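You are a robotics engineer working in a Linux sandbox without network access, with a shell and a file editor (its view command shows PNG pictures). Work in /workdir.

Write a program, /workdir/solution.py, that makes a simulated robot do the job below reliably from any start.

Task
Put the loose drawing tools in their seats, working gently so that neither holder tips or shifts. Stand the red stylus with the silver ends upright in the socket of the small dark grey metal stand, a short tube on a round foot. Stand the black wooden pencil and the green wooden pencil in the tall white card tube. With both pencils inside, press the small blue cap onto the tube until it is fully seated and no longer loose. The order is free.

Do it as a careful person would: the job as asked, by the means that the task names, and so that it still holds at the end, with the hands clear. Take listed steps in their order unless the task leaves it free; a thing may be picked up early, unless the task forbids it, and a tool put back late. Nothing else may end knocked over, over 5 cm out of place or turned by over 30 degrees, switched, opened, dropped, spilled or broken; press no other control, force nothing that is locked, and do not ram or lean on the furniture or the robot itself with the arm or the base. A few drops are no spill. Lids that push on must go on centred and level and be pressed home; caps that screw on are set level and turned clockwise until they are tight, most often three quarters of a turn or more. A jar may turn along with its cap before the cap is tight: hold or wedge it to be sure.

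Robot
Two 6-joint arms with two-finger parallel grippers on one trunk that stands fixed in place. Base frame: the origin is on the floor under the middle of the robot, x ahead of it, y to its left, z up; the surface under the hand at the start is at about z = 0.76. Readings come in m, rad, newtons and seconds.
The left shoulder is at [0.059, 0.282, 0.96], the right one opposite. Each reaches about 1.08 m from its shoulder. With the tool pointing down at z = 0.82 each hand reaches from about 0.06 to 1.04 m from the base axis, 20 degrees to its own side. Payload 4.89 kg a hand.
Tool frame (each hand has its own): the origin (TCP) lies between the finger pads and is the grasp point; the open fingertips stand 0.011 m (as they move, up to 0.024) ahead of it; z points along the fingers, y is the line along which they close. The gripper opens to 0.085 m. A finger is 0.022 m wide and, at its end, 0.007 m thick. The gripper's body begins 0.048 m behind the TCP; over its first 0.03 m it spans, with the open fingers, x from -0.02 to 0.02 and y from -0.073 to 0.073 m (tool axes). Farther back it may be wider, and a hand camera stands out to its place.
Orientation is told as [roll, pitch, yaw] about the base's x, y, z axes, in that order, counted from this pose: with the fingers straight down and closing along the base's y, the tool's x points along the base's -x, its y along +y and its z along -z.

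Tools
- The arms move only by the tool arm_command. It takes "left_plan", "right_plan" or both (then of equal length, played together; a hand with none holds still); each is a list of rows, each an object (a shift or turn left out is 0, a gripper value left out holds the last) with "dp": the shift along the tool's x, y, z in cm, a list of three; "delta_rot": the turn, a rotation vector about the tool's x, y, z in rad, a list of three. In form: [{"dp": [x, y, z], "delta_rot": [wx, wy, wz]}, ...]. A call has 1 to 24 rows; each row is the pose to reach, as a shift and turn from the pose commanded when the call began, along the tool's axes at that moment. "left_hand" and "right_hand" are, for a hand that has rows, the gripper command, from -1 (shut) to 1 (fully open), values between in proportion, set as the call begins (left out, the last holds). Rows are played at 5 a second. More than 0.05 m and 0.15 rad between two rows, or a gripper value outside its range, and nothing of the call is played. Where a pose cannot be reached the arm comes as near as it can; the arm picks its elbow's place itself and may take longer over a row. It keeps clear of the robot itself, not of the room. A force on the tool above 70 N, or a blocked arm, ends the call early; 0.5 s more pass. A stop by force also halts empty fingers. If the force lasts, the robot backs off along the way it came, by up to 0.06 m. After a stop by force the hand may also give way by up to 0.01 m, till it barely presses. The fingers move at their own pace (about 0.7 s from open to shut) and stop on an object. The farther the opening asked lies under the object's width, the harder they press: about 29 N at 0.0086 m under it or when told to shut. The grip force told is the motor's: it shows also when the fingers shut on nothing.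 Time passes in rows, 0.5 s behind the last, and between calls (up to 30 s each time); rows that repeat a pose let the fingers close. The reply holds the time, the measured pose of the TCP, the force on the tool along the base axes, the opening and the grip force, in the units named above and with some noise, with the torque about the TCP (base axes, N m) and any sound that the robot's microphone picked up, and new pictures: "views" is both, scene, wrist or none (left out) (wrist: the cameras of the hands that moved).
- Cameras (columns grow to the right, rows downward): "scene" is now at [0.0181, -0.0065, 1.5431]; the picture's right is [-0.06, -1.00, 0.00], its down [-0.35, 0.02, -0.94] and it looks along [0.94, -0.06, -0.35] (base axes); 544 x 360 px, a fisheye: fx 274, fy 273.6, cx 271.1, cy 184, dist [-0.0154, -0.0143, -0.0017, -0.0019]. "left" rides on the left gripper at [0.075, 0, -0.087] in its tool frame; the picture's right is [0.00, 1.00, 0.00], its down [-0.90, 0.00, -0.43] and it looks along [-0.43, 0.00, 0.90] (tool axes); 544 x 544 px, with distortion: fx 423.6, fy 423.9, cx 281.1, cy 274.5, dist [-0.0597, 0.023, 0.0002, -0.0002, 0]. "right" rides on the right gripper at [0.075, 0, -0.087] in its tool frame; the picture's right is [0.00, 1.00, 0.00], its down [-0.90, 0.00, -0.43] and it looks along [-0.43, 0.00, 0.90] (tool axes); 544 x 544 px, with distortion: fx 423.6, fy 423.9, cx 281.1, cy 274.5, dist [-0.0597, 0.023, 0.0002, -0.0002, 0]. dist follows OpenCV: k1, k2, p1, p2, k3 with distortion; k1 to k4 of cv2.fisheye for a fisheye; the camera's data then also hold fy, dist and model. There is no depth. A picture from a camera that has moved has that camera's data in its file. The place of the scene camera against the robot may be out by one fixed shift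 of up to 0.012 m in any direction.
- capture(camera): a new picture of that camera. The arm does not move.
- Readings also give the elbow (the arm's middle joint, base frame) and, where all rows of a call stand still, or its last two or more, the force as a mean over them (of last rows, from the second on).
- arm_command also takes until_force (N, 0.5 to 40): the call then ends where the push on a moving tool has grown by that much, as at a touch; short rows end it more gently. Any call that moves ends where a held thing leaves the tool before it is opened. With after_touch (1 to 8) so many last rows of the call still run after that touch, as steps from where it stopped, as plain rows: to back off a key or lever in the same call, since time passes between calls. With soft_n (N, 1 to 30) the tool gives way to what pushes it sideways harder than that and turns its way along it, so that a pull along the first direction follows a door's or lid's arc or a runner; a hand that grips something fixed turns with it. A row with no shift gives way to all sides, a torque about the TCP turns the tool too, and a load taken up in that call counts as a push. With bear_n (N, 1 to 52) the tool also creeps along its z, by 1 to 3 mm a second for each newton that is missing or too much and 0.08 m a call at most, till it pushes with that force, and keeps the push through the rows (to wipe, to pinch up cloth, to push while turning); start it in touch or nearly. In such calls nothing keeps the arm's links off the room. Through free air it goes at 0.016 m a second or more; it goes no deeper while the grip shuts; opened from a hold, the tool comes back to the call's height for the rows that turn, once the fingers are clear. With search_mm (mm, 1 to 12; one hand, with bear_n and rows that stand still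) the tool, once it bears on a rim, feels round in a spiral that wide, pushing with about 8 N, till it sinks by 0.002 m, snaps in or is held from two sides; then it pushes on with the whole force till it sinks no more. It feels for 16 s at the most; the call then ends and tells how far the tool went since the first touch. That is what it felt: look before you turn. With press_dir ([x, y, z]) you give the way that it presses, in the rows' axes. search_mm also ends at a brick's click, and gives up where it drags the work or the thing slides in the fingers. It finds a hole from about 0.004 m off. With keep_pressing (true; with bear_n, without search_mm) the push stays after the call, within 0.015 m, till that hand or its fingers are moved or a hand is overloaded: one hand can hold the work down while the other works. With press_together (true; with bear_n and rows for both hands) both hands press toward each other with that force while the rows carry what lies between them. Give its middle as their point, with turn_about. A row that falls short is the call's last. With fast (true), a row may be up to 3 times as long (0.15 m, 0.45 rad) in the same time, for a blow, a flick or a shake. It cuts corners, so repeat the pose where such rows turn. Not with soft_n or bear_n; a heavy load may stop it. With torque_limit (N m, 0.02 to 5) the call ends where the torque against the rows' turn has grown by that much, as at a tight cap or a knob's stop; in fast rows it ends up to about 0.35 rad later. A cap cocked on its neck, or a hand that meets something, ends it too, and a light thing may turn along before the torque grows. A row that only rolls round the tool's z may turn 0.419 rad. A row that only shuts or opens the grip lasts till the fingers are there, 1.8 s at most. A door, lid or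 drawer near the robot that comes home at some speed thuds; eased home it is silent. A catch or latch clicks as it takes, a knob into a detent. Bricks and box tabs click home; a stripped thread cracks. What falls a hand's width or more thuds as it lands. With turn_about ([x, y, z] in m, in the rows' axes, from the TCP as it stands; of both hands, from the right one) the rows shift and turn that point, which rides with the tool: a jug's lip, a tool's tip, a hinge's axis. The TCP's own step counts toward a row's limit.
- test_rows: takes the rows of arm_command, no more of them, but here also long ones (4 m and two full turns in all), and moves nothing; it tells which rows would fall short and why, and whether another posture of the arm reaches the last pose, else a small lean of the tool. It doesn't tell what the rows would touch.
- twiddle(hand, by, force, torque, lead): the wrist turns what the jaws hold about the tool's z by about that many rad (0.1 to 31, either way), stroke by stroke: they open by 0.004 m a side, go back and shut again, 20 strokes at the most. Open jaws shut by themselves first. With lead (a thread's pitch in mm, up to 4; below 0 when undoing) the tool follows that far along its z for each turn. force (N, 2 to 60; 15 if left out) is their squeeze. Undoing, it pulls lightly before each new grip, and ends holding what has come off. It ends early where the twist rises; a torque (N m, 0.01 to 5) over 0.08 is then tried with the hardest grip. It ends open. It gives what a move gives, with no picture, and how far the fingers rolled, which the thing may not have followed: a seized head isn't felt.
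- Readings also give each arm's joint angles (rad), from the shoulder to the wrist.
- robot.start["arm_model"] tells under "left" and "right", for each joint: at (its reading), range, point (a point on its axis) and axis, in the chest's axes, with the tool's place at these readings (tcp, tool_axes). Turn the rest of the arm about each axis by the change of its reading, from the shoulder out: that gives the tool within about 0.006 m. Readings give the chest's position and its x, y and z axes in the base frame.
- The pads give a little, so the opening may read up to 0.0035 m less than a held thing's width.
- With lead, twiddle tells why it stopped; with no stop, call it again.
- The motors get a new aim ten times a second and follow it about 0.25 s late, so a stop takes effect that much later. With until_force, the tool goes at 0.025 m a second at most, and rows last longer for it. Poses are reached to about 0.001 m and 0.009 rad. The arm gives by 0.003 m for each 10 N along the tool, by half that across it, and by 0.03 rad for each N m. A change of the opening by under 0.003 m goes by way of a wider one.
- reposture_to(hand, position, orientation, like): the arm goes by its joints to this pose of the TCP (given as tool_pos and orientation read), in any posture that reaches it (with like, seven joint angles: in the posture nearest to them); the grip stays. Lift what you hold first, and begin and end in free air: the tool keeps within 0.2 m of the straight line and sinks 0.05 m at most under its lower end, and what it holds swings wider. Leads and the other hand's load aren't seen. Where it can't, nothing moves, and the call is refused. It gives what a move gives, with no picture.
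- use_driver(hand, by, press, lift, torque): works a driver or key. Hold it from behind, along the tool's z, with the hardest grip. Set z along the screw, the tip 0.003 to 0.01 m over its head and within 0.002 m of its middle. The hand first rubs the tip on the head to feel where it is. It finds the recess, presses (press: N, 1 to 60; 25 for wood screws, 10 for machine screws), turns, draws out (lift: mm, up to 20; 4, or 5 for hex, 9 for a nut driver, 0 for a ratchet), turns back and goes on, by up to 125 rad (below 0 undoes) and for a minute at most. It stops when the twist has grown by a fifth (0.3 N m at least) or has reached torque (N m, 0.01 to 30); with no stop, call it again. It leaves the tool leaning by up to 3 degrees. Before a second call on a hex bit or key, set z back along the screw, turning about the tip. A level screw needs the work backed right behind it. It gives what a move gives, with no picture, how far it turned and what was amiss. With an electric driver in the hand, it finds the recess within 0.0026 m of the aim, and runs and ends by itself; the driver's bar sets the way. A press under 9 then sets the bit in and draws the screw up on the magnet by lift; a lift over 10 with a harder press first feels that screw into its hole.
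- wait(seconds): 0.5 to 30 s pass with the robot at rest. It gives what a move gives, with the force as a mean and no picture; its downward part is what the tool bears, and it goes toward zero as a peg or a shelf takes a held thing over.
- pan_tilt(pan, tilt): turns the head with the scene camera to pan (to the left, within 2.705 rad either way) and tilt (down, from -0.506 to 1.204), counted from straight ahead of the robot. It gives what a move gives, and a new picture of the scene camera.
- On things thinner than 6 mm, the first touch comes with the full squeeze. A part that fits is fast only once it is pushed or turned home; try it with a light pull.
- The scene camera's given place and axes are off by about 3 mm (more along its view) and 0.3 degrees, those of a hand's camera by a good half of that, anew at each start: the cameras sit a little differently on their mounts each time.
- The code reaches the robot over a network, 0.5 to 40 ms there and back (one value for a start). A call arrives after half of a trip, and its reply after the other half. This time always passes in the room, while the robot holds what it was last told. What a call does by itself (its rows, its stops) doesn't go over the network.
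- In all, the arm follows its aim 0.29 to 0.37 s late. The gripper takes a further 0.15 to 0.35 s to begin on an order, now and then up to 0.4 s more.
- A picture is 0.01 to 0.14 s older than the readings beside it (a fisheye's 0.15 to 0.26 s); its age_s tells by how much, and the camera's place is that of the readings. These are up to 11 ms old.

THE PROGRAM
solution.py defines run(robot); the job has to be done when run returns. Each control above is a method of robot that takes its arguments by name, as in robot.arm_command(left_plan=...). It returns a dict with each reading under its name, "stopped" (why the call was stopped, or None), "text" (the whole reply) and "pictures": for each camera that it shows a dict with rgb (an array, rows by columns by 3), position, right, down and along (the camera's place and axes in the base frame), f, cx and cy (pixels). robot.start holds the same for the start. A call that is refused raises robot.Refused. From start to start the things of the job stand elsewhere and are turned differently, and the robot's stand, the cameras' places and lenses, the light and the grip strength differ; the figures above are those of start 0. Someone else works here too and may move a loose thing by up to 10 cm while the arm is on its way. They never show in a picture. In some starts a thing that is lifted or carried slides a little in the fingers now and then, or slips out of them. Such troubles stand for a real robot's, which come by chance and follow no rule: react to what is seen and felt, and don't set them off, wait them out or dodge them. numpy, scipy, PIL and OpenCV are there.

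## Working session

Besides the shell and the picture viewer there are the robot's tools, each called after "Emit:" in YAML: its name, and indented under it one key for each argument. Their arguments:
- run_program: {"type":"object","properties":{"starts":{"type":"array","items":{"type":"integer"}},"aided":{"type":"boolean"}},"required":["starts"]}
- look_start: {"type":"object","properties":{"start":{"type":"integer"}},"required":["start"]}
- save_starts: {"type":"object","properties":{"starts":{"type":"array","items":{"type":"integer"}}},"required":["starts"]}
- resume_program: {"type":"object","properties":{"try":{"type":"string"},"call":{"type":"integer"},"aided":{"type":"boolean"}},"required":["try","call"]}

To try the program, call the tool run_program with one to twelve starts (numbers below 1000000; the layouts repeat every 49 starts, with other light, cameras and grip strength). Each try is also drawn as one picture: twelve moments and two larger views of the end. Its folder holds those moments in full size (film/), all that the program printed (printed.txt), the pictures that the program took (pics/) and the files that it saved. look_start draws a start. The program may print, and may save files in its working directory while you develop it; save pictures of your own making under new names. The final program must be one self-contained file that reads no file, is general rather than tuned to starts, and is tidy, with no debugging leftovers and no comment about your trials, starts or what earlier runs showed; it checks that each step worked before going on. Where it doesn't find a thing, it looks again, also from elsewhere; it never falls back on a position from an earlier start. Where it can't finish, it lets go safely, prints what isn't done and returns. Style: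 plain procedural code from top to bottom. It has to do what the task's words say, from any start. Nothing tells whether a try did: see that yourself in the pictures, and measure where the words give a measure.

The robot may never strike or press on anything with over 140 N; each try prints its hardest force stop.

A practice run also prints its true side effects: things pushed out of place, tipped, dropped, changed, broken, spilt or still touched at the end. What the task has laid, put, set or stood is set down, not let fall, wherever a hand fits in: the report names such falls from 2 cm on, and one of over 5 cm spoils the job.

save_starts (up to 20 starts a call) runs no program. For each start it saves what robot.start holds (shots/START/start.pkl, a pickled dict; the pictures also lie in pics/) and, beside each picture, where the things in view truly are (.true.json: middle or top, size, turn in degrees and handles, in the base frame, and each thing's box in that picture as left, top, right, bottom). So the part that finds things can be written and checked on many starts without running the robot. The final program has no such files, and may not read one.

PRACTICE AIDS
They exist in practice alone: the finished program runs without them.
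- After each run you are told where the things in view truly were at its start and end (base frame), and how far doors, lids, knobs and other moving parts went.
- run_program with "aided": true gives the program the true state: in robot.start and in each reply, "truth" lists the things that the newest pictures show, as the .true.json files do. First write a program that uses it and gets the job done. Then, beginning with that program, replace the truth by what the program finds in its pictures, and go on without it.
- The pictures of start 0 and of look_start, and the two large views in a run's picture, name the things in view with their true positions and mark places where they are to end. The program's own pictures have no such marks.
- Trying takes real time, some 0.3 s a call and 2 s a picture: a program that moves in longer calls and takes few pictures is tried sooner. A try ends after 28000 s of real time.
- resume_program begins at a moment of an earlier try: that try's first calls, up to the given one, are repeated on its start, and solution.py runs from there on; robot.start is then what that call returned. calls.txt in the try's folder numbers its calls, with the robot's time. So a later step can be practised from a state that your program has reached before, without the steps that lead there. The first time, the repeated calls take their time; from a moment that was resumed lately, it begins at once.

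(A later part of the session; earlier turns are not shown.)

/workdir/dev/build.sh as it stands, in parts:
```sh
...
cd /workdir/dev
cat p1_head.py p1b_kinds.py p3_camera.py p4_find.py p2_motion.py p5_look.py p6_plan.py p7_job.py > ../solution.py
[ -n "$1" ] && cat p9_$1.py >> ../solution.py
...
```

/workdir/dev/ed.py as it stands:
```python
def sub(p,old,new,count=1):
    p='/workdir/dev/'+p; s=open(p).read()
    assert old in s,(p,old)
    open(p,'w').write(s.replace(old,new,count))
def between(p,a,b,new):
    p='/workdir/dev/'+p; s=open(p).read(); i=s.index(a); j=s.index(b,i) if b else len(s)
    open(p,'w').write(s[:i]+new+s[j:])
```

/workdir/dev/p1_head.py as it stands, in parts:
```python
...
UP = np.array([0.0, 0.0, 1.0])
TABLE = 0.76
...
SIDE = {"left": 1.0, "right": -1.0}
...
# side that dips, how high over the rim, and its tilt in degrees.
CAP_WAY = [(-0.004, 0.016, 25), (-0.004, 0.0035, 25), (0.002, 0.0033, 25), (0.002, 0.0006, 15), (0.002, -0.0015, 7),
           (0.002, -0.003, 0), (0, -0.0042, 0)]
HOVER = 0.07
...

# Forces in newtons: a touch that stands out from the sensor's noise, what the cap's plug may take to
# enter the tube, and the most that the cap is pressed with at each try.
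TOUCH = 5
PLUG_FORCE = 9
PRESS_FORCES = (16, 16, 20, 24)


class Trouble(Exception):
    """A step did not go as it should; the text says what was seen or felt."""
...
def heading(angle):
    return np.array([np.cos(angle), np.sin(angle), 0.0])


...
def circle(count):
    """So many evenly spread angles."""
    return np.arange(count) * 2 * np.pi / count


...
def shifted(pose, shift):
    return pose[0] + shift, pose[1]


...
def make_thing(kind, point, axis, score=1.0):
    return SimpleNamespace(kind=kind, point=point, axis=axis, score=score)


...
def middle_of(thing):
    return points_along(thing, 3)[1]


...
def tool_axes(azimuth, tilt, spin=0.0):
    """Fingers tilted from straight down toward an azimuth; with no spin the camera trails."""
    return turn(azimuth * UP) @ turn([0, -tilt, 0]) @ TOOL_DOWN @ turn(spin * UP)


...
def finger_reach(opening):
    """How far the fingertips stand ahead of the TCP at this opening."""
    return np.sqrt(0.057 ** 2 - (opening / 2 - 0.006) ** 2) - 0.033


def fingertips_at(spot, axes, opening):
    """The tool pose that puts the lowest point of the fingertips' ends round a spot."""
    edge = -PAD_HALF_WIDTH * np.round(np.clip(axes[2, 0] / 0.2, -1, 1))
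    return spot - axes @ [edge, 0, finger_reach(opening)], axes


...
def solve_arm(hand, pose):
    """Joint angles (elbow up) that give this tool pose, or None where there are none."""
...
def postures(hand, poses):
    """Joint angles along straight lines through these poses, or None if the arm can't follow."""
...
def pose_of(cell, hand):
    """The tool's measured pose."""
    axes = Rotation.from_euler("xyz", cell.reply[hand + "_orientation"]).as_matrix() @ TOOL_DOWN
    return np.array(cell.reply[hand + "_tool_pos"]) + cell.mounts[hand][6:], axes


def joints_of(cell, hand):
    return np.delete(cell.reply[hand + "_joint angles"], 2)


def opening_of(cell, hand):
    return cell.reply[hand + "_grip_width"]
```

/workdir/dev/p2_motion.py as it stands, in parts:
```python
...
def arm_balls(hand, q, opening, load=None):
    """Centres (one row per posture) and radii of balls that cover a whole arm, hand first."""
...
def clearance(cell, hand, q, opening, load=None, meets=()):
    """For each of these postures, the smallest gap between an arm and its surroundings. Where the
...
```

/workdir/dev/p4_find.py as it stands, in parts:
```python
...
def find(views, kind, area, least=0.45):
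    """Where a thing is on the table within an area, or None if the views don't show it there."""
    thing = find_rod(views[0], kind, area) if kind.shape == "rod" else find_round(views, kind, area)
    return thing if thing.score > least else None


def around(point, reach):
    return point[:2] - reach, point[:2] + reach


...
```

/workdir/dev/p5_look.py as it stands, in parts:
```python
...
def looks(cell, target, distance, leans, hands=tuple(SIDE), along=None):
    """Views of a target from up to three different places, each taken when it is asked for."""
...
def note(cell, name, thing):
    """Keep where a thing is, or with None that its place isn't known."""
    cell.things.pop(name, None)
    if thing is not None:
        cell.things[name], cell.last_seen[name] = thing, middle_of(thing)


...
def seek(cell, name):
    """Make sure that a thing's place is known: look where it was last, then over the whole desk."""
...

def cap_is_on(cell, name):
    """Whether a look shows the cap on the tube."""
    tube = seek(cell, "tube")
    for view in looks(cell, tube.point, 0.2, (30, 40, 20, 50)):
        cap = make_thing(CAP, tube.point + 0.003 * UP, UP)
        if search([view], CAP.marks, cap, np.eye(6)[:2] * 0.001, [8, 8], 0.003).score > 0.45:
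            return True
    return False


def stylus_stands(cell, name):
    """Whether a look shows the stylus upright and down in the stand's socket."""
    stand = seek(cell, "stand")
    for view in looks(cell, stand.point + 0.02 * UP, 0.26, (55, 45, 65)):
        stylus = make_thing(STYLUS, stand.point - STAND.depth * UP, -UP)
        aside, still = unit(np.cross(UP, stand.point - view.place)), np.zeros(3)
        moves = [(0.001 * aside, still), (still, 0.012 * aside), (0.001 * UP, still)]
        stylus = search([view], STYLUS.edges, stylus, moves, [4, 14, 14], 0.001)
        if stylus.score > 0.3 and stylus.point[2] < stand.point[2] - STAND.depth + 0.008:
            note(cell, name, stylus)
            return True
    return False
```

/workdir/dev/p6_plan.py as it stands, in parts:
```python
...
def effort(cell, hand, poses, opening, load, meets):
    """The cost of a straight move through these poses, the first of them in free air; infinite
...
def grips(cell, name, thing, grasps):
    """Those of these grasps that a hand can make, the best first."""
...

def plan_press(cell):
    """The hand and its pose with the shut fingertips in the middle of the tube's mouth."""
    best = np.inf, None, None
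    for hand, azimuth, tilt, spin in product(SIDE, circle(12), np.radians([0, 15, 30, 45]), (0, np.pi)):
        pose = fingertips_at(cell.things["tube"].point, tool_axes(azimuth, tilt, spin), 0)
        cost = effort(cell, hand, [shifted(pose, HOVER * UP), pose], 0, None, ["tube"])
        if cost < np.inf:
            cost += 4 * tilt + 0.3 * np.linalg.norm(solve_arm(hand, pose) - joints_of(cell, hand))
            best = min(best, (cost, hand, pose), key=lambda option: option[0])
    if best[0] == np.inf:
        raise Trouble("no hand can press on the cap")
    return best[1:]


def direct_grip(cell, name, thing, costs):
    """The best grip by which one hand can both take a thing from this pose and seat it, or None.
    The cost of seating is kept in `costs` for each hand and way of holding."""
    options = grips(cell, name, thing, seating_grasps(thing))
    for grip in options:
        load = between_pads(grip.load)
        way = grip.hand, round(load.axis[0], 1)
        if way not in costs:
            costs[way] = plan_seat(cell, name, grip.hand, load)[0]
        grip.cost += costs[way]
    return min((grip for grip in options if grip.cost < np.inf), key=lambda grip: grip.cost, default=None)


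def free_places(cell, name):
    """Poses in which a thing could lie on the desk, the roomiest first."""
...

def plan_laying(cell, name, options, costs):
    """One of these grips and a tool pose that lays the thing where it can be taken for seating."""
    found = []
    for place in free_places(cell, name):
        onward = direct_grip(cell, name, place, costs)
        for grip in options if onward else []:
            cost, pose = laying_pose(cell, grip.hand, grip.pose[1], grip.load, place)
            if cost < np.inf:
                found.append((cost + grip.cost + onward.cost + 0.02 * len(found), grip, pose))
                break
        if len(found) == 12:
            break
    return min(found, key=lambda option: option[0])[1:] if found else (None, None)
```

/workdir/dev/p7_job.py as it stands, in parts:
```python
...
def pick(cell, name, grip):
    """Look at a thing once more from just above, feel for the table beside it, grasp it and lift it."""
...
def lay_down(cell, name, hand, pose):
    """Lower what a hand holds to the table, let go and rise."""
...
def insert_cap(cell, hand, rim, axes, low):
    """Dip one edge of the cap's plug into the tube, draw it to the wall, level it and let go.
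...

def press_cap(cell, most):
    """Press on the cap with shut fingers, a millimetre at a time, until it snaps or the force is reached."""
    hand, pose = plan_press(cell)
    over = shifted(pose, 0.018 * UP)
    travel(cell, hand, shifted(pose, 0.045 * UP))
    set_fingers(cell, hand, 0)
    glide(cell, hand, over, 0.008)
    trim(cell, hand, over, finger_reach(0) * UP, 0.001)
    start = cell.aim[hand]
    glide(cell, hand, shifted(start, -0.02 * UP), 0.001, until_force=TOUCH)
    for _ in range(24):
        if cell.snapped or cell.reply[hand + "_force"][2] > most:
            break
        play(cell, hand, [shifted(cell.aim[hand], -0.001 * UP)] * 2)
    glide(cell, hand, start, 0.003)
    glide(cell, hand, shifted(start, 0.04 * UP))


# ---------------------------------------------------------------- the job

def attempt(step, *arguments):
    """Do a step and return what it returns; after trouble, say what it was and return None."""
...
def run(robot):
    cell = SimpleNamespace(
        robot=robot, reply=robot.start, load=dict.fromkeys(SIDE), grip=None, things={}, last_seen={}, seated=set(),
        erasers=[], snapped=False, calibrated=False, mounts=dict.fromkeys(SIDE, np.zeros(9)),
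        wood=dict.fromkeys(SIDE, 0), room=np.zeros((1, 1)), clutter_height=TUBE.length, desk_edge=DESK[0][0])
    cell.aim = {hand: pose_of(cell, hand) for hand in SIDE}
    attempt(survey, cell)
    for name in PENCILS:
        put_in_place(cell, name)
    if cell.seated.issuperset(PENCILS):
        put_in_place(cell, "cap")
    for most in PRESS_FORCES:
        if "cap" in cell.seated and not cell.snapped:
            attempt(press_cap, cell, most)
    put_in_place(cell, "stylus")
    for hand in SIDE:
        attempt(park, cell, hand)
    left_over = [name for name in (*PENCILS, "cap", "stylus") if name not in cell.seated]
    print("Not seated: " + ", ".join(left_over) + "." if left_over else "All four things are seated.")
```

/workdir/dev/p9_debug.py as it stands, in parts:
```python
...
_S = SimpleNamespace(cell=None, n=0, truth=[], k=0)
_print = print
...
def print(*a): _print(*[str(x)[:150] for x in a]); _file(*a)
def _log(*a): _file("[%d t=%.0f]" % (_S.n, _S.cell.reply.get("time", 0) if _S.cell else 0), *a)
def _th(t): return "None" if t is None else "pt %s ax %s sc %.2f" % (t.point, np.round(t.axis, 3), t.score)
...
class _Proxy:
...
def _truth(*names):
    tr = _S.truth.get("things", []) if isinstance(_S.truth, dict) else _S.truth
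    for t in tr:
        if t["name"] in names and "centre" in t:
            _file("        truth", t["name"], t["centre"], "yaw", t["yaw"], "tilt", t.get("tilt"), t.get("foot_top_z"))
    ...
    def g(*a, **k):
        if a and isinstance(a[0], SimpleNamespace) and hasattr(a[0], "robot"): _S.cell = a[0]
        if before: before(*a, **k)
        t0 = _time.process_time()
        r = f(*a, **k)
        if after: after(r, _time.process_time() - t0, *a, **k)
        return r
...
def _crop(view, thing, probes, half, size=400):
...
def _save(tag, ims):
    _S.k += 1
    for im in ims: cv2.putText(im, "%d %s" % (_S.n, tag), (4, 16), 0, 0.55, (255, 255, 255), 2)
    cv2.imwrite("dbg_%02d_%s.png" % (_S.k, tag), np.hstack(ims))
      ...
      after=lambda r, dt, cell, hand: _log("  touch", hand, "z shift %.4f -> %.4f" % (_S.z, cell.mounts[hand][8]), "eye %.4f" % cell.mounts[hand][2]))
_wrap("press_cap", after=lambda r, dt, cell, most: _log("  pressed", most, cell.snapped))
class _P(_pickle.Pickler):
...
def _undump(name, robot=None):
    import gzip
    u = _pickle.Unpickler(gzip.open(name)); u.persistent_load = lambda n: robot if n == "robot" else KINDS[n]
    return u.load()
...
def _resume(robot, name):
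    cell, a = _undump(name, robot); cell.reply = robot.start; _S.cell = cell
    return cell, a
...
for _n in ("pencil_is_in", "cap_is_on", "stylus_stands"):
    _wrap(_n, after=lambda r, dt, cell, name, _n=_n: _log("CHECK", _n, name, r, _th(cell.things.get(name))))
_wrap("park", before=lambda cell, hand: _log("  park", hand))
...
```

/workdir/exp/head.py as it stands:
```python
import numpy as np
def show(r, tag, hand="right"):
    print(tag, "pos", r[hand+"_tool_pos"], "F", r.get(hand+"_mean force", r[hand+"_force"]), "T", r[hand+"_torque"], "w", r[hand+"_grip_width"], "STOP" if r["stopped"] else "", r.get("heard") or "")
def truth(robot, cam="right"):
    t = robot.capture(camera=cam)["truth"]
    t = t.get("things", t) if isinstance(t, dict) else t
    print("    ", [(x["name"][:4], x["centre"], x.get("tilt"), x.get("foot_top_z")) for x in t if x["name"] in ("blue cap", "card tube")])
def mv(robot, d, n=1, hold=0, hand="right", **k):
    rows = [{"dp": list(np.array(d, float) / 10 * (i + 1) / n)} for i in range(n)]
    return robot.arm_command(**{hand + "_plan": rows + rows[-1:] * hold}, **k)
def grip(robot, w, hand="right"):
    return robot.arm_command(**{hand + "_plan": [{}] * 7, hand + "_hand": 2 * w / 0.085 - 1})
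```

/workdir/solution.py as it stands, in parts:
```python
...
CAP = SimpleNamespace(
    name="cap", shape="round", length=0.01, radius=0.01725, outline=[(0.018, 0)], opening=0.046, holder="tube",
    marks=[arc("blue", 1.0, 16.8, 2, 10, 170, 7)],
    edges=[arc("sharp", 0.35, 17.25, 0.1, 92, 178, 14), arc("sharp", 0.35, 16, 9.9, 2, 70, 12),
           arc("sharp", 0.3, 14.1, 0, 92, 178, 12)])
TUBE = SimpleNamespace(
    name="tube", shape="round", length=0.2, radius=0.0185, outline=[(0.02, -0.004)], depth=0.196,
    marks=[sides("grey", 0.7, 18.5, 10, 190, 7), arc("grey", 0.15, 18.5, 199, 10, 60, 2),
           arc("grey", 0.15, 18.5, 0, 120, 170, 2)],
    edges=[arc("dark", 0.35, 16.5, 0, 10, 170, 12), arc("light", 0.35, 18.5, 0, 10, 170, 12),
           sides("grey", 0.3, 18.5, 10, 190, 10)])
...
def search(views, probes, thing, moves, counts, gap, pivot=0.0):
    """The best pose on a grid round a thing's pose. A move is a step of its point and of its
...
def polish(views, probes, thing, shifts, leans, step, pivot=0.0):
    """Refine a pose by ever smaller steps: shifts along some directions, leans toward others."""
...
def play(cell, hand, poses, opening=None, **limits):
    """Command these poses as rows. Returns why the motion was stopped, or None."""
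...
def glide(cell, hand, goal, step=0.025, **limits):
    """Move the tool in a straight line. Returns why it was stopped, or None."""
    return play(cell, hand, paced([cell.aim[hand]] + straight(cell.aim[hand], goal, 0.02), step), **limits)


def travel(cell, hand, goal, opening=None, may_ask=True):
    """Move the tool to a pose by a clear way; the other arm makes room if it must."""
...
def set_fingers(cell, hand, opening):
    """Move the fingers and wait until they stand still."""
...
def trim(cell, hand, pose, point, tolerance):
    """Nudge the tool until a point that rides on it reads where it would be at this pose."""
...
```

```bash
cd /workdir; for s in 5 3 6; do grep -E "pressed|heard: snap|let go" runs/017_start$s/log.txt | tail -4 | sed 's/ \+/ /g' | cut -c1-150; done; grep -n "surveyed" runs/017_start0/log.txt | cut -c1-260; ls runs/017_start0/pics | tail -12 | tr '\n' ' '
cat exp/head.py > solution.py; cat >> solution.py <<'E'
def run(robot):
    show(robot.start, "start"); truth(robot)
    show(mv(robot, [0, 0, 22], 22, until_force=5), "touch"); truth(robot)
    for i in range(6):
        r = mv(robot, [0, 0, 2], 2, 3); show(r, "step %d" % i)
        if i % 2: truth(robot)
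        if r.get("heard"): break
    show(mv(robot, [0, 0, -35], 10), "up"); grip(robot, 0.085); truth(robot)
E
```

```text
[191 t=480] stop: None | heard: snap right [0.9842, -0.2731, 0.9842] F [-0.7, 0.3, 11.4] w 0.0
[193 t=486] pressed 16 True
[205 t=523] let go at [0.6866 0.0004 0.786 ] F [0.2, 0.2, -0.3] w 0.0095
[227 t=574] let go at [ 0.9266 -0.0442 0.8441] F [-0.8, 0.2, 4.4] w 0.0092
[122 t=332] let go at [ 0.6036 -0.2983 0.9873] F [1.0, -0.6, 4.1] w 0.0344
[143 t=363] stop: None | heard: snap right [0.6065, -0.2985, 0.9819] F [-1.3, -0.1, 11.9] w 0.0
[145 t=369] pressed 16 True
[162 t=410] let go at [ 0.7855 -0.0183 0.8439] F [0.1, 0.3, 1.3] w 0.009
[117 t=308] stop: None | heard: snap left [0.6024, 0.028, 0.9821] F [-0.4, -0.1, 10.7] w 0.0
[119 t=314] pressed 16 True
[130 t=346] let go at [ 0.7342 -0.1023 0.7847] F [-0.5, 0.2, -0.3] w 0.0094
[156 t=408] let go at [0.805 0.1005 0.8432] F [0.3, 0.3, 0.7] w 0.0093
10:[30 t=54]   surveyed 43s cpu, edge 0.575 {'left': array([-0.0006, -0.0006, -0.0013, -0.0035, -0.0013, -0.    , -0.0002,  0.0007,  0.    ]), 'right': array([ 0.0021, -0.0001,  0.0007,  0.0027,  0.0025, -0.0003,  0.0008, -0.0005,  0.0009])}
133_right.json 133_right.png 145_right.json 145_right.png 234_left.json 234_left.png 247_right.json 247_right.png 248_left.json 248_left.png 261_left.json 261_left.png 
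```

Emit:
resume_program:
  try: "017_start0"
  call: 121
  aided: true

```text
start 0: the program ran to its end; ended at 341 s after 15 calls; force stops 0; side effects: none; picture: runs/018_start0/film.png
truly, at the start (base frame, m): stylus middle [0.779, 0.188, 0.765], turned 109.0 degrees; stylus stand top [1.018, 0.007, 0.768], turned 140.0 degrees; drawing pencil middle [0.72, 0.373, 0.764], turned 60.0 degrees; pencil tube top [0.716, -0.046, 0.764], turned -65.0 degrees; drawing pencil middle [0.93, 0.269, 0.764], turned 24.0 degrees; card tube middle [0.716, -0.046, 0.86], turned -65.0 degrees; blue cap middle [0.67, -0.2, 0.765], turned -90.0 degrees
truly, at the end (base frame, m): stylus middle [0.779, 0.188, 0.765], turned 109.0 degrees; stylus stand top [1.018, 0.007, 0.768], turned 140.0 degrees; drawing pencil middle [0.717, -0.051, 0.85], turned 121.0 degrees; pencil tube top [0.713, -0.047, 0.764], turned -67.0 degrees; drawing pencil middle [0.711, -0.048, 0.85], turned 78.0 degrees; card tube middle [0.713, -0.047, 0.86], turned -67.0 degrees; blue cap middle [0.713, -0.047, 0.957], turned -74.0 degrees; stylus stand middle [1.018, 0.007, 0.785], turned 140.0 degrees; computer mouse middle [0.925, -0.36, 0.779], turned 6.0 degrees
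truly, parts that move: left ctrl key slides from 0 (shut) to 1 (open) mm: -0 at the start, -0 to -0 on the way, -0 at the end; fn key slides from 0 (shut) to 1 (open) mm: -0 at the start, -0 to -0 on the way, -0 at the end; left shift key slides from 0 (shut) to 1 (open) mm: -0 at the start, -0 to -0 on the way, -0 at the end; left alt key slides from 0 (shut) to 1 (open) mm: -0 at the start, -0 to -0 on the way, -0 at the end; trackpad slides from 0 (shut) to 1 (open) mm: -0 at the start, -0 to -0 on the way, -0 at the end; letter z key slides from 0 (shut) to 1 (open) mm: -0 at the start, -0 to -0 on the way, -0 at the end
start pos [0.7156, -0.0441, 1.0017] F [0.2, 0.1, 0.4] T [-0.05, 0.02, 0.03] w 0.0  
     [('card', [0.713, -0.047, 0.86], 0, [0.76, 0.96]), ('blue', [0.713, -0.047, 0.961], 2, [0.955, 0.967])]
touch pos [0.7154, -0.0443, 0.9865] F [0.1, 0.5, 1.7] T [0.04, -0.03, 0.0] w 0.0 STOP 
     [('card', [0.713, -0.047, 0.86], 0, [0.76, 0.96]), ('blue', [0.714, -0.047, 0.959], 4, [0.952, 0.966])]
step 0 pos [0.7154, -0.0452, 0.9862] F [-0.2, 0.59, 3.71] T [0.06, -0.04, -0.03] w 0.0  
step 1 pos [0.7157, -0.0449, 0.9852] F [0.0, 0.39, 6.27] T [0.07, -0.05, 0.02] w 0.0  
     [('card', [0.713, -0.047, 0.86], 0, [0.76, 0.96]), ('blue', [0.714, -0.048, 0.958], 4, [0.952, 0.965])]
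step 2 pos [0.7158, -0.0445, 0.9846] F [-0.38, 0.48, 7.93] T [0.06, -0.09, 0.05] w 0.0  
step 3 pos [0.7157, -0.0447, 0.9842] F [-0.22, 0.45, 10.71] T [0.09, -0.09, -0.02] w 0.0  
     [('card', [0.714, -0.047, 0.86], 0, [0.76, 0.96]), ('blue', [0.714, -0.048, 0.958], 4, [0.951, 0.964])]
step 4 pos [0.7158, -0.0451, 0.9839] F [0.16, 0.71, 14.16] T [0.14, -0.16, 0.01] w 0.0  
step 5 pos [0.7166, -0.0444, 0.9824] F [-0.26, 0.41, 14.68] T [0.09, -0.07, 0.01] w 0.0  snap
     [('card', [0.714, -0.047, 0.86], 1, [0.76, 0.96]), ('blue', [0.715, -0.047, 0.957], 2, [0.951, 0.963])]
up pos [0.7153, -0.0453, 1.0093] F [-0.2, -1.6, -0.3] T [-0.02, -0.02, -0.02] w 0.0  
     [('card', [0.713, -0.047, 0.86], 0, [0.76, 0.96]), ('blue', [0.713, -0.047, 0.957], 0, [0.952, 0.962])]
```

```bash
cd /workdir/dev; python3 - <<'E'
from ed import *
between('p1_head.py','CAP_WAY =','HOVER =','''CAP_WAY = [(-0.004, 0.016, 25), (-0.004, 0.0035, 25), (0.002, 0.0033, 25), (0.0018, 0.0006, 15), (0.001, -0.0015, 7),
           (0, -0.003, 0), (0, -0.0042, 0)]

# Presses on the cap, made in turn until it snaps: the spot's offset from the cap's middle and the most force.
# Those near the edge level a cap that sits cocked.
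PRESSES = [((0, 0), 17), ((0, 0), 20), ((0.012, 0), 12), ((-0.006, 0.0105), 12), ((-0.006, -0.0105), 12),
           ((0, 0), 20), ((0, 0), 25)]

''')
sub('p1_head.py','''noise, what the cap's plug may take to
# enter the tube, and the most that the cap is pressed with at each try.''','''noise, and what the cap's plug may take
# to enter the tube.''')
sub('p1_head.py','PRESS_FORCES = (16, 16, 20, 24)\n','')
between('p6_plan.py','def plan_press(','def direct_grip(','''def plan_press(cell, spot):
    """A hand and its pose with an edge of the shut fingertips at a spot in the tube's mouth."""
    best = np.inf, None, None
    for hand, azimuth, tilt, spin in product(SIDE, circle(12), np.radians([30, 42]), (0, np.pi)):
        pose = fingertips_at(spot, tool_axes(azimuth, tilt, spin), 0)
        cost = effort(cell, hand, [shifted(pose, HOVER * UP), pose], 0, None, ["tube"])
        if cost < np.inf:
            cost += 4 * tilt + 0.3 * np.linalg.norm(solve_arm(hand, pose) - joints_of(cell, hand))
            best = min(best, (cost, hand, pose), key=lambda option: option[0])
    if best[0] == np.inf:
        raise Trouble("no hand can press on the cap")
    return best[1:]


''')
between('p5_look.py','def cap_is_on(','def stylus_stands(','''def cap_is_on(cell, name):
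    """Whether a look shows the cap on the tube. If so, its middle is taken for that of the tube."""
    tube = seek(cell, "tube")
    for view in looks(cell, tube.point, 0.17, (6, 14, 22, 30)):
        cap = search([view], CAP.marks, make_thing(CAP, tube.point + 0.005 * UP, UP), np.eye(6)[:2] * 0.001, [15, 15], 0.002)
        if cap.score > 0.45:
            cap = polish([view], CAP.marks, cap, np.eye(3)[:2], [], 0.0007)
            note(cell, "tube", make_thing(TUBE, cap.point - 0.005 * UP, UP))
            return True
    return False


''')
between('p7_job.py','def press_cap(','# ---------------------------------------------------------------- the job','''def press_cap(cell, offset, most):
    """Press on the cap with shut fingers, a millimetre at a time, until it snaps or the force is reached."""
    hand, pose = plan_press(cell, cell.things["tube"].point + [*offset, 0])
    over = shifted(pose, 0.016 * UP)
    travel(cell, hand, shifted(pose, 0.045 * UP), 0)
    set_fingers(cell, hand, 0)
    glide(cell, hand, over, 0.008)
    trim(cell, hand, over, finger_reach(0) * UP, 0.001)
    start = cell.aim[hand]
    glide(cell, hand, shifted(start, -0.02 * UP), 0.001, until_force=TOUCH)
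    for _ in range(24):
        if cell.snapped or cell.reply[hand + "_force"][2] > most:
            break
        play(cell, hand, [shifted(cell.aim[hand], -0.001 * UP)] * 2)
    glide(cell, hand, start, 0.003)
    glide(cell, hand, shifted(start, 0.04 * UP))


''')
sub('p9_debug.py','cell, most: _log("  pressed", most,','cell, offset, most: _log("  pressed", offset, most,')
sub('p9_debug.py','''_log("CHECK", _n, name, r, _th(cell.things.get(name))))''','''(_log("CHECK", _n, name, r, _th(cell.things.get("tube" if name == "cap" else name))), name == "cap" and _truth("blue cap", "card tube")))''')
sub('p7_job.py','''    for most in PRESS_FORCES:
        if "cap" in cell.seated and not cell.snapped:
            attempt(press_cap, cell, most)
''','''    for offset, most in PRESSES:
        if "cap" in cell.seated and not cell.snapped:
            attempt(press_cap, cell, offset, most)
            attempt(cap_is_on, cell, "cap")
    if not cell.snapped:
        cell.seated.discard("cap")
''')
E
cat > exp.sh <<'E'
#!/bin/bash
# exp.sh < body   : library + debug + an experiment's run
cd /workdir/dev; ./build.sh debug >/dev/null
cat >> ../solution.py <<'X'
def _see(cell, hand, *names):
    cell.robot.capture(camera=hand); tr = _S.truth.get("things", []) if isinstance(_S.truth, dict) else _S.truth
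    _print("   ", [(x["name"][:4], x["centre"], x.get("tilt"), x.get("foot_top_z")) for x in tr if x["name"] in (names or ("blue cap", "card tube")) and "centre" in x])
def _begin(robot, name):
    cell, a = _resume(_Proxy(robot), "/workdir/runs/" + name)
    cell.aim = {hand: pose_of(cell, hand) for hand in SIDE}
    return cell, a
X
cat >> ../solution.py
python3 -c "import sys; sys.path.insert(0,'/workdir'); import solution"
E
chmod +x exp.sh; ls ../runs/017_start0/*.gz; ./exp.sh <<'E'
def run(robot):
    cell, _ = _begin(robot, "017_start0/state_90_cap.gz")
    cell.things.pop("cap"); glide(cell, "right", shifted(cell.aim["right"], 0.04 * UP))
    _print(cap_is_on(cell, "cap"), cell.things["tube"].point); _see(cell, "right")
    press_cap(cell, (-0.0035, 0), 17); _print(cell.snapped); _see(cell, "right")
    _print(open("moves.txt").read()[-1500:])
E
```

```text
../runs/017_start0/case_105_cap.gz
../runs/017_start0/case_211_rod.gz
../runs/017_start0/case_55_rod.gz
../runs/017_start0/case_80_rod.gz
../runs/017_start0/state_107_insert.gz
../runs/017_start0/state_196_stylus.gz
../runs/017_start0/state_30_black.gz
../runs/017_start0/state_65_green.gz
../runs/017_start0/state_90_cap.gz
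```

Emit:
resume_program:
  try: "017_start0"
  call: 121
  aided: true

```text
start 0: the program ran to its end; ended at 349 s after 17 calls; force stops 0; side effects: none; picture: runs/019_start0/film.png
truly, at the start (base frame, m): stylus middle [0.779, 0.188, 0.765], turned 109.0 degrees; stylus stand top [1.018, 0.007, 0.768], turned 140.0 degrees; drawing pencil middle [0.72, 0.373, 0.764], turned 60.0 degrees; pencil tube top [0.716, -0.046, 0.764], turned -65.0 degrees; drawing pencil middle [0.93, 0.269, 0.764], turned 24.0 degrees; card tube middle [0.716, -0.046, 0.86], turned -65.0 degrees; blue cap middle [0.67, -0.2, 0.765], turned -90.0 degrees
truly, at the end (base frame, m): stylus middle [0.779, 0.188, 0.765], turned 109.0 degrees; stylus stand top [1.018, 0.007, 0.768], turned 140.0 degrees; pencil tube top [0.713, -0.047, 0.764], turned -66.0 degrees; card tube middle [0.713, -0.047, 0.86], turned -66.0 degrees; blue cap middle [0.713, -0.047, 0.957], turned -74.0 degrees; stylus stand middle [1.018, 0.007, 0.785], turned 140.0 degrees
True [ 0.7127 -0.0461  0.96  ]
    [('card', [0.713, -0.047, 0.86], 0, [0.76, 0.96]), ('blue', [0.713, -0.047, 0.961], 2, [0.955, 0.967])]
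True
    [('card', [0.713, -0.047, 0.86], 0, [0.76, 0.96]), ('blue', [0.713, -0.047, 0.957], 0, [0.952, 0.962])]
1 right 5 pos [ 0.7168 -0.0455  1.0424] err [ 0.4 -0.9 -0.2] rot 0.000 F [-0.2, -0.2, 0.3] w 0.0  glide
2 right 14 pos [ 0.7232 -0.0111  1.0264] err [ 0.6 -0.5 -0.4] rot 0.004 F [-0.8, 0.7, -0.6] w 0.0849  travel
5 right 9 pos [ 0.7094 -0.0444  1.0303] err [ 0.1 -0.5 -0.7] rot 0.006 F [-0.4, -0.1, 0.5] w 0.0  travel
6 right 5 pos [ 0.7093 -0.0444  1.0303] err [ 0.  -0.5 -0.7] rot 0.006 F [0.4, -0.3, 0.1] w 0.0  set_fingers
7 right 1 pos [ 0.7093 -0.0444  1.0303] err [ 0.  -0.5 -0.7] rot 0.006 F [-0.7, 1.1, -1.5] w 0.0  set_fingers
8 right 7 pos [ 0.7093 -0.0447  1.0016] err [ 0.  -0.8 -0.4] rot 0.006 F [-0.2, -0.4, -0.3] w 0.0  glide
9 right 21 pos [ 0.7093 -0.0447  0.9867] err [ 0.  -0.8 -0.2] rot 0.006 F [0.0, 0.2, 0.8] w 0.0 STOP glide
10 right 2 pos [ 0.7094 -0.0446  0.9866] err [ 0.1 -0.7  0.7] rot 0.005 F [0.0, 0.8, 3.0] w 0.0  press_cap
11 right 2 pos [ 0.7094 -0.0444  0.9864] err [ 0.1 -0.5  1.5] rot 0.005 F [-0.2, 0.3, 4.0] w 0.0  press_cap
12 right 2 pos [ 0.7094 -0.045   0.9862] err [ 0.1 -1.1  2.3] rot 0.004 F [0.4, -0.4, 6.3] w 0.0  press_cap
13 right 2 pos [ 0.7094 -0.0443  0.9859] err [ 0.1 -0.4  3. ] rot 0.004 F [0.1, -0.3, 6.9] w 0.0  press_cap
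14 right 2 pos [ 0.7096 -0.0442  0.985 ] err [ 0.3 -0.3  3.1] rot 0.004 F [-0.2, -1.6, 10.1] w 0.0  press_cap
15 right 11 pos [ 0.7094 -0.0451  1.0009] err [ 0.1 -1.2 -1.1] rot 0.006 F [-0.2, 0.5, 0.9] w 0.0  glide
16 right 5 pos [ 0.7098 -0.0447  1.0415] err [ 0.5 -0.8 -0.5] rot 0.007 F [-0.2, 0.7, 0.3] w 0.0  glide
```

```bash
cd /workdir/dev; cat > e_ins.sh <<'E'
#!/bin/bash
# e_ins.sh state along across z
./exp.sh <<X
def run(robot):
    cell, (hand, rim, axes, low) = _begin(robot, "$1")
    ok = insert_cap(cell, hand, rim + 0.001 * ($2 * low + $3 * np.cross(UP, low) + $4 * UP), axes, low)
    _print("inserted", ok); _see(cell, hand)
    if ok and cap_is_on(cell, "cap"):
        for offset, most in PRESSES:
            if not cell.snapped:
                press_cap(cell, offset, most); cap_is_on(cell, "cap"); _print("press", offset, most, cell.snapped); _see(cell, hand)
X
E
chmod +x e_ins.sh; ./e_ins.sh 017_start0/state_107_insert.gz -4 0 0
```

```text
(no output)
```

Emit:
resume_program:
  try: "017_start0"
  call: 107
  aided: true

```text
start 0: the program ran to its end; ended at 341 s after 29 calls; force stops 0; side effects: none; picture: runs/020_start0/film.png
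truly, at the start (base frame, m): stylus middle [0.779, 0.188, 0.765], turned 109.0 degrees; stylus stand top [1.018, 0.007, 0.768], turned 140.0 degrees; drawing pencil middle [0.72, 0.373, 0.764], turned 60.0 degrees; pencil tube top [0.716, -0.046, 0.764], turned -65.0 degrees; drawing pencil middle [0.93, 0.269, 0.764], turned 24.0 degrees; card tube middle [0.716, -0.046, 0.86], turned -65.0 degrees; blue cap middle [0.67, -0.2, 0.765], turned -90.0 degrees
truly, at the end (base frame, m): stylus middle [0.779, 0.188, 0.765], turned 109.0 degrees; stylus stand top [1.018, 0.007, 0.768], turned 140.0 degrees; drawing pencil middle [0.72, -0.05, 0.85], turned 119.0 degrees; pencil tube top [0.716, -0.046, 0.764], turned -65.0 degrees; drawing pencil middle [0.714, -0.046, 0.85], turned 79.0 degrees; card tube middle [0.716, -0.046, 0.86], turned -65.0 degrees; blue cap middle [0.716, -0.046, 0.957], turned -66.0 degrees; stylus stand middle [1.018, 0.007, 0.785], turned 140.0 degrees; computer mouse middle [0.925, -0.36, 0.779], turned 6.0 degrees
truly, parts that move: left ctrl key slides from 0 (shut) to 1 (open) mm: -0 at the start, -0 to -0 on the way, -0 at the end; fn key slides from 0 (shut) to 1 (open) mm: -0 at the start, -0 to -0 on the way, -0 at the end; left shift key slides from 0 (shut) to 1 (open) mm: -0 at the start, -0 to -0 on the way, -0 at the end; left alt key slides from 0 (shut) to 1 (open) mm: -0 at the start, -0 to -0 on the way, -0 at the end; trackpad slides from 0 (shut) to 1 (open) mm: -0 at the start, -0 to -0 on the way, -0 at the end; letter z key slides from 0 (shut) to 1 (open) mm: -0 at the start, -0 to -0 on the way, -0 at the end
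inserted True
    [('card', [0.716, -0.046, 0.86], 0, [0.76, 0.96]), ('blue', [0.717, -0.046, 0.964], 14, [0.955, 0.974])]
press (0, 0) 17 True
    [('card', [0.716, -0.046, 0.86], 0, [0.76, 0.96]), ('blue', [0.716, -0.046, 0.957], 0, [0.952, 0.962])]
```

```bash
cd /workdir/dev; ./e_ins.sh 017_start0/state_107_insert.gz 0 3.5 0
```

```text
(no output)
```

Emit:
resume_program:
  try: "017_start0"
  call: 107
  aided: true

```text
start 0: the program ran to its end; ended at 337 s after 25 calls; force stops 0; side effects: none; picture: runs/021_start0/film.png
truly, at the start (base frame, m): stylus middle [0.779, 0.188, 0.765], turned 109.0 degrees; stylus stand top [1.018, 0.007, 0.768], turned 140.0 degrees; drawing pencil middle [0.72, 0.373, 0.764], turned 60.0 degrees; pencil tube top [0.716, -0.046, 0.764], turned -65.0 degrees; drawing pencil middle [0.93, 0.269, 0.764], turned 24.0 degrees; card tube middle [0.716, -0.046, 0.86], turned -65.0 degrees; blue cap middle [0.67, -0.2, 0.765], turned -90.0 degrees
truly, at the end (base frame, m): stylus middle [0.779, 0.188, 0.765], turned 109.0 degrees; stylus stand top [1.018, 0.007, 0.768], turned 140.0 degrees; pencil tube top [0.716, -0.046, 0.764], turned -66.0 degrees; card tube middle [0.716, -0.046, 0.86], turned -66.0 degrees; blue cap middle [0.716, -0.046, 0.957], turned -74.0 degrees; stylus stand middle [1.018, 0.007, 0.785], turned 140.0 degrees; computer mouse middle [0.925, -0.36, 0.779], turned 6.0 degrees
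inserted True
    [('card', [0.716, -0.046, 0.86], 0, [0.76, 0.96]), ('blue', [0.716, -0.046, 0.962], 2, [0.956, 0.968])]
press (0, 0) 17 True
    [('card', [0.716, -0.046, 0.86], 0, [0.76, 0.96]), ('blue', [0.716, -0.046, 0.957], 0, [0.952, 0.962])]
```

```bash
cd /workdir/dev; python3 - <<'E'
from ed import *
sub('p6_plan.py','def plan_laying(','''def plan_turning(cell, cap):
    """A flat grip on an upturned cap, and a tool pose, leaning the other way, that stands the cap on its
    edge so far over that it tips onto its plug. Both are None if there are none."""
    spot = cap.point - 0.0085 * UP
    grasps = [(0, fingertips_at(spot + 0.003 * heading(azimuth), tool_axes(azimuth, np.radians(66), np.pi), 0.032))
              for azimuth in circle(18)]
    options = grips(cell, "cap", cap, grasps)[:4]
    for tilt, place, grip in product(np.radians([56, 50]), free_places(cell, "cap")[:20], options):
        middle = place.point + 0.006 * UP
        poses = [(middle - axes @ middle_of(grip.load), axes) for axes in (tool_axes(a, tilt) for a in circle(12))]
        costs = [effort(cell, grip.hand, [shifted(pose, HOVER * UP), pose], CAP.opening, grip.load, ["cap"])
                 for pose in poses]
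        if min(costs) < np.inf:
            return grip, poses[np.argmin(costs)]
    return None, None


def plan_laying(''')
E
./exp.sh <<'E'
def run(robot):
    cell, _ = _begin(robot, "017_start0/state_90_cap.gz")
    for k in range(2):
        grip, pose = plan_turning(cell, seek(cell, "cap"))
        _print(grip.hand, grip.pose[0], grip.pose[1][:, 2], pose[0], pose[1][:, 2], grip.cost)
        pick(cell, "cap", grip); _print("w", opening_of(cell, grip.hand))
        lay_down(cell, "cap", grip.hand, pose)
        cap = seek(cell, "cap"); _print(_th(cap)); _see(cell, grip.hand, "blue cap")
        for view in looks(cell, cap.point, 0.17, (30, 10)):
            c = find([view], CAP, around(cap.point, 0.05), 0.2); _save("flat", [_crop(view, c, [], 0.035)]); break
E
```

```text
(no output)
```

Emit:
resume_program:
  try: "017_start0"
  call: 90
  aided: true

```text
start 0: the program crashed; ended at 244 s after 0 calls; force stops 0; side effects: none; picture: runs/022_start0/film.png
truly, at the start (base frame, m): stylus middle [0.779, 0.188, 0.765], turned 109.0 degrees; stylus stand top [1.018, 0.007, 0.768], turned 140.0 degrees; drawing pencil middle [0.72, 0.373, 0.764], turned 60.0 degrees; pencil tube top [0.716, -0.046, 0.764], turned -65.0 degrees; drawing pencil middle [0.93, 0.269, 0.764], turned 24.0 degrees; card tube middle [0.716, -0.046, 0.86], turned -65.0 degrees; blue cap middle [0.67, -0.2, 0.765], turned -90.0 degrees
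truly, at the end (base frame, m): stylus middle [0.779, 0.188, 0.765], turned 109.0 degrees; stylus stand top [1.018, 0.007, 0.768], turned 140.0 degrees; drawing pencil middle [0.721, -0.049, 0.85], turned 132.0 degrees; pencil tube top [0.716, -0.046, 0.764], turned -65.0 degrees; drawing pencil middle [0.713, -0.046, 0.85], turned 77.0 degrees; card tube middle [0.716, -0.046, 0.86], turned -65.0 degrees; blue cap middle [0.67, -0.2, 0.765], turned -90.0 degrees; stylus stand middle [1.018, 0.007, 0.785], turned 140.0 degrees
truly, parts that move: left ctrl key slides from 0 (shut) to 1 (open) mm: -0 at the start, -0 to -0 on the way, -0 at the end; fn key slides from 0 (shut) to 1 (open) mm: -0 at the start, -0 to -0 on the way, -0 at the end; left shift key slides from 0 (shut) to 1 (open) mm: -0 at the start, -0 to -0 on the way, -0 at the end; left alt key slides from 0 (shut) to 1 (open) mm: -0 at the start, -0 to -0 on the way, -0 at the end; trackpad slides from 0 (shut) to 1 (open) mm: -0 at the start, -0 to -0 on the way, -0 at the end; letter z key slides from 0 (shut) to 1 (open) mm: -0 at the start, -0 to -0 on the way, -0 at the end
Traceback (most recent call last):
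  File "solution.py", line 1544, in run
    _print(grip.hand, grip.pose[0], grip.pose[1][:, 2], pose[0], pose[1][:, 2], grip.cost)
           ^^^^^^^^^
AttributeError: 'NoneType' object has no attribute 'hand'
```

```bash
cd /workdir/dev; cat > off.py <<'E'
import sys; sys.path.insert(0,'/workdir')
import subprocess; src=''.join(open('/workdir/dev/%s.py'%n).read() for n in 'p1_head p1b_kinds p3_camera p4_find p2_motion p5_look p6_plan p7_job p9_debug'.split())
import os; os.makedirs('/tmp/off',exist_ok=True); os.chdir('/tmp/off')
exec(compile(src,'sol','exec'))
undump=_undump; show=_show; crop=_crop; print=_print
def state(name):
    c,a=_undump('/workdir/runs/'+name); _S.cell=c; return c,a
def case(name):
    vs,a,tr=_undump(name if name[0]=='/' else '/workdir/runs/'+name)
    for v in vs: v.colours=v.colours.astype(np.float32)
    return vs,a,(tr.get('things',[]) if isinstance(tr,dict) else tr)
E
cat > /tmp/t.py <<'E'
exec(open('/workdir/dev/off.py').read())
cell,_=state('017_start0/state_90_cap.gz'); cap=cell.things['cap']
for tilt in (66,62,58):
  out=[]
  for az in circle(18):
    pose=fingertips_at(cap.point-0.0085*UP+0.003*heading(az), tool_axes(az,np.radians(tilt),np.pi),0.032)
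    for hand in SIDE:
        q=postures(hand,[shifted(pose,HOVER*UP),pose])
        if q is not None:
            c,r=arm_balls(hand,q[-1],0.046); g=c[0,:,2]-TABLE-r; g[:12]=1
            out.append((hand[0],round(np.degrees(az)),round(float(clearance(cell,hand,q,0.046,None,['cap']).min()),3),int(g.argmin()),round(float(g.min()),3)))
  print(tilt,out)
E
python3 /tmp/t.py
```

```text
66 [('l', 0, -0.025, 33, -0.025), ('l', 20, -0.005, 22, -0.005), ('r', 20, -0.034, 33, -0.034), ('l', 40, -0.005, 22, -0.005), ('r', 40, -0.025, 33, -0.025), ('r', 60, -0.005, 22, -0.005), ('r', 80, -0.005, 22, -0.005), ('r', 100, -0.005, 22, -0.005), ('r', 120, -0.005, 22, -0.005), ('r', 140, -0.005, 22, -0.005), ('r', 160, -0.005, 22, -0.005), ('l', 240, -0.028, 22, -0.005), ('r', 240, -0.03, 22, -0.005), ('l', 260, -0.043, 22, -0.005), ('r', 260, -0.043, 22, -0.005), ('l', 280, -0.019, 33, -0.019), ('r', 280, -0.005, 22, -0.005), ('l', 300, -0.032, 33, -0.032), ('r', 300, -0.005, 22, -0.005), ('r', 320, -0.005, 22, -0.005), ('l', 340, -0.034, 33, -0.034), ('r', 340, -0.029, 33, -0.029)]
62 [('l', 0, -0.004, 33, -0.004), ('l', 20, 0.003, 22, 0.003), ('r', 20, -0.014, 33, -0.014), ('l', 40, 0.003, 22, 0.003), ('r', 40, -0.003, 33, -0.003), ('r', 60, 0.003, 22, 0.003), ('r', 80, 0.003, 22, 0.003), ('r', 100, 0.003, 22, 0.003), ('r', 120, 0.003, 22, 0.003), ('r', 140, 0.003, 22, 0.003), ('r', 160, 0.003, 22, 0.003), ('r', 180, 0.003, 22, 0.003), ('r', 220, 0.003, 22, 0.003), ('l', 240, -0.027, 22, 0.003), ('r', 240, -0.033, 22, 0.003), ('l', 260, -0.042, 22, 0.003), ('r', 260, -0.042, 22, 0.003), ('l', 280, 0.003, 22, 0.003), ('r', 280, 0.003, 22, 0.003), ('l', 300, -0.011, 33, -0.011), ('r', 300, 0.003, 22, 0.003), ('r', 320, 0.003, 22, 0.003), ('l', 340, -0.013, 33, -0.013), ('r', 340, -0.007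, 33, -0.007)]
58 [('l', 0, 0.012, 22, 0.012), ('l', 20, 0.012, 22, 0.012), ('r', 20, 0.006, 33, 0.006), ('l', 40, 0.012, 22, 0.012), ('r', 40, 0.012, 22, 0.012), ('r', 60, 0.012, 22, 0.012), ('r', 80, 0.012, 22, 0.012), ('r', 100, 0.012, 22, 0.012), ('r', 120, 0.012, 22, 0.012), ('r', 140, 0.012, 22, 0.012), ('r', 160, 0.012, 22, 0.012), ('r', 180, 0.012, 22, 0.012), ('r', 200, 0.012, 22, 0.012), ('r', 220, 0.011, 22, 0.012), ('l', 240, -0.028, 22, 0.012), ('r', 240, -0.036, 22, 0.012), ('l', 260, -0.045, 22, 0.012), ('r', 260, -0.045, 22, 0.012), ('l', 280, 0.009, 22, 0.012), ('r', 280, 0.009, 22, 0.012), ('l', 300, 0.009, 33, 0.009), ('r', 300, 0.012, 22, 0.012), ('r', 320, 0.012, 22, 0.012), ('l', 340, 0.007, 33, 0.007), ('r', 340, 0.012, 22, 0.012)]
```

```bash
cd /workdir/dev; python3 - <<'E'
from ed import *
between('p6_plan.py','def plan_turning(','def plan_laying(','''def plan_turning(cell, cap):
    """A flat grip on an upturned cap, and a tool pose that leans the other way and holds the cap just
    over the table, so far round that it tips onto its plug. Both are None if there are none."""
    spot, tilt = cap.point - 0.0085 * UP, np.radians(59)
    grasps = [(0, fingertips_at(spot + 0.003 * heading(azimuth), tool_axes(azimuth, tilt, np.pi), 2 * CAP.radius))
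              for azimuth in circle(18)]
    for place, grip in product(free_places(cell, "cap")[:20], grips(cell, "cap", cap, grasps)[:4]):
        middle = place.point + 0.022 * UP
        poses = [(middle - axes @ middle_of(grip.load), axes) for axes in (tool_axes(a, tilt) for a in circle(12))]
        costs = [effort(cell, grip.hand, [shifted(pose, HOVER * UP), pose], CAP.opening, grip.load, ["cap"])
                 for pose in poses]
        if min(costs) < np.inf:
            return grip, poses[np.argmin(costs)]
    return None, None


''')
E
cat > /tmp/t.py <<'E'
exec(open('/workdir/dev/off.py').read())
cell,_=state('017_start0/state_90_cap.gz'); cap=cell.things['cap']
g,p=plan_turning(cell,cap); print(g and (g.hand,g.cost,g.load.point,p[0],clearance(cell,g.hand,solve_arm(g.hand,p),0.046,None,['cap'])))
E
python3 /tmp/t.py
./exp.sh <<'E'
def run(robot):
    cell, _ = _begin(robot, "017_start0/state_90_cap.gz")
    for k in range(4):
        grip, pose = plan_turning(cell, seek(cell, "cap"))
        pick(cell, "cap", grip); _print("w", opening_of(cell, grip.hand))
        lay_down(cell, "cap", grip.hand, pose)
        cap = seek(cell, "cap"); _print(_th(cap), pose[0]); _see(cell, grip.hand, "blue cap")
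        for view in looks(cell, cap.point, 0.17, (30, 10)):
            c = find([view], CAP, around(cap.point, 0.05), 0.2); _save("flat", [_crop(view, c, [], 0.035)]); break
E
```

```text
None
```

Emit:
resume_program:
  try: "017_start0"
  call: 90
  aided: true

```text
start 0: the program crashed; ended at 244 s after 0 calls; force stops 0; side effects: none; picture: runs/023_start0/film.png
truly, at the start (base frame, m): stylus middle [0.779, 0.188, 0.765], turned 109.0 degrees; stylus stand top [1.018, 0.007, 0.768], turned 140.0 degrees; drawing pencil middle [0.72, 0.373, 0.764], turned 60.0 degrees; pencil tube top [0.716, -0.046, 0.764], turned -65.0 degrees; drawing pencil middle [0.93, 0.269, 0.764], turned 24.0 degrees; card tube middle [0.716, -0.046, 0.86], turned -65.0 degrees; blue cap middle [0.67, -0.2, 0.765], turned -90.0 degrees
truly, at the end (base frame, m): stylus middle [0.779, 0.188, 0.765], turned 109.0 degrees; stylus stand top [1.018, 0.007, 0.768], turned 140.0 degrees; drawing pencil middle [0.721, -0.049, 0.85], turned 132.0 degrees; pencil tube top [0.716, -0.046, 0.764], turned -65.0 degrees; drawing pencil middle [0.713, -0.046, 0.85], turned 77.0 degrees; card tube middle [0.716, -0.046, 0.86], turned -65.0 degrees; blue cap middle [0.67, -0.2, 0.765], turned -90.0 degrees
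Traceback (most recent call last):
  File "solution.py", line 1543, in run
    pick(cell, "cap", grip); _print("w", opening_of(cell, grip.hand))
    ~~~~^^^^^^^^^^^^^^^^^^^
  File "solution.py", line 1438, in g
    if before: before(*a, **k)
               ~~~~~~^^^^^^^^^
  File "solution.py", line 1512, in <lambda>
    _wrap("pick", before=lambda cell, name, grip: _log("PICK", name, grip.hand, grip.pose[0], "z", np.round(grip.pose[1][:, 2], 2), "cost %.2f" % grip.cost),
                                                                     ^^^^^^^^^
AttributeError: 'NoneType' object has no attribute 'hand'
```

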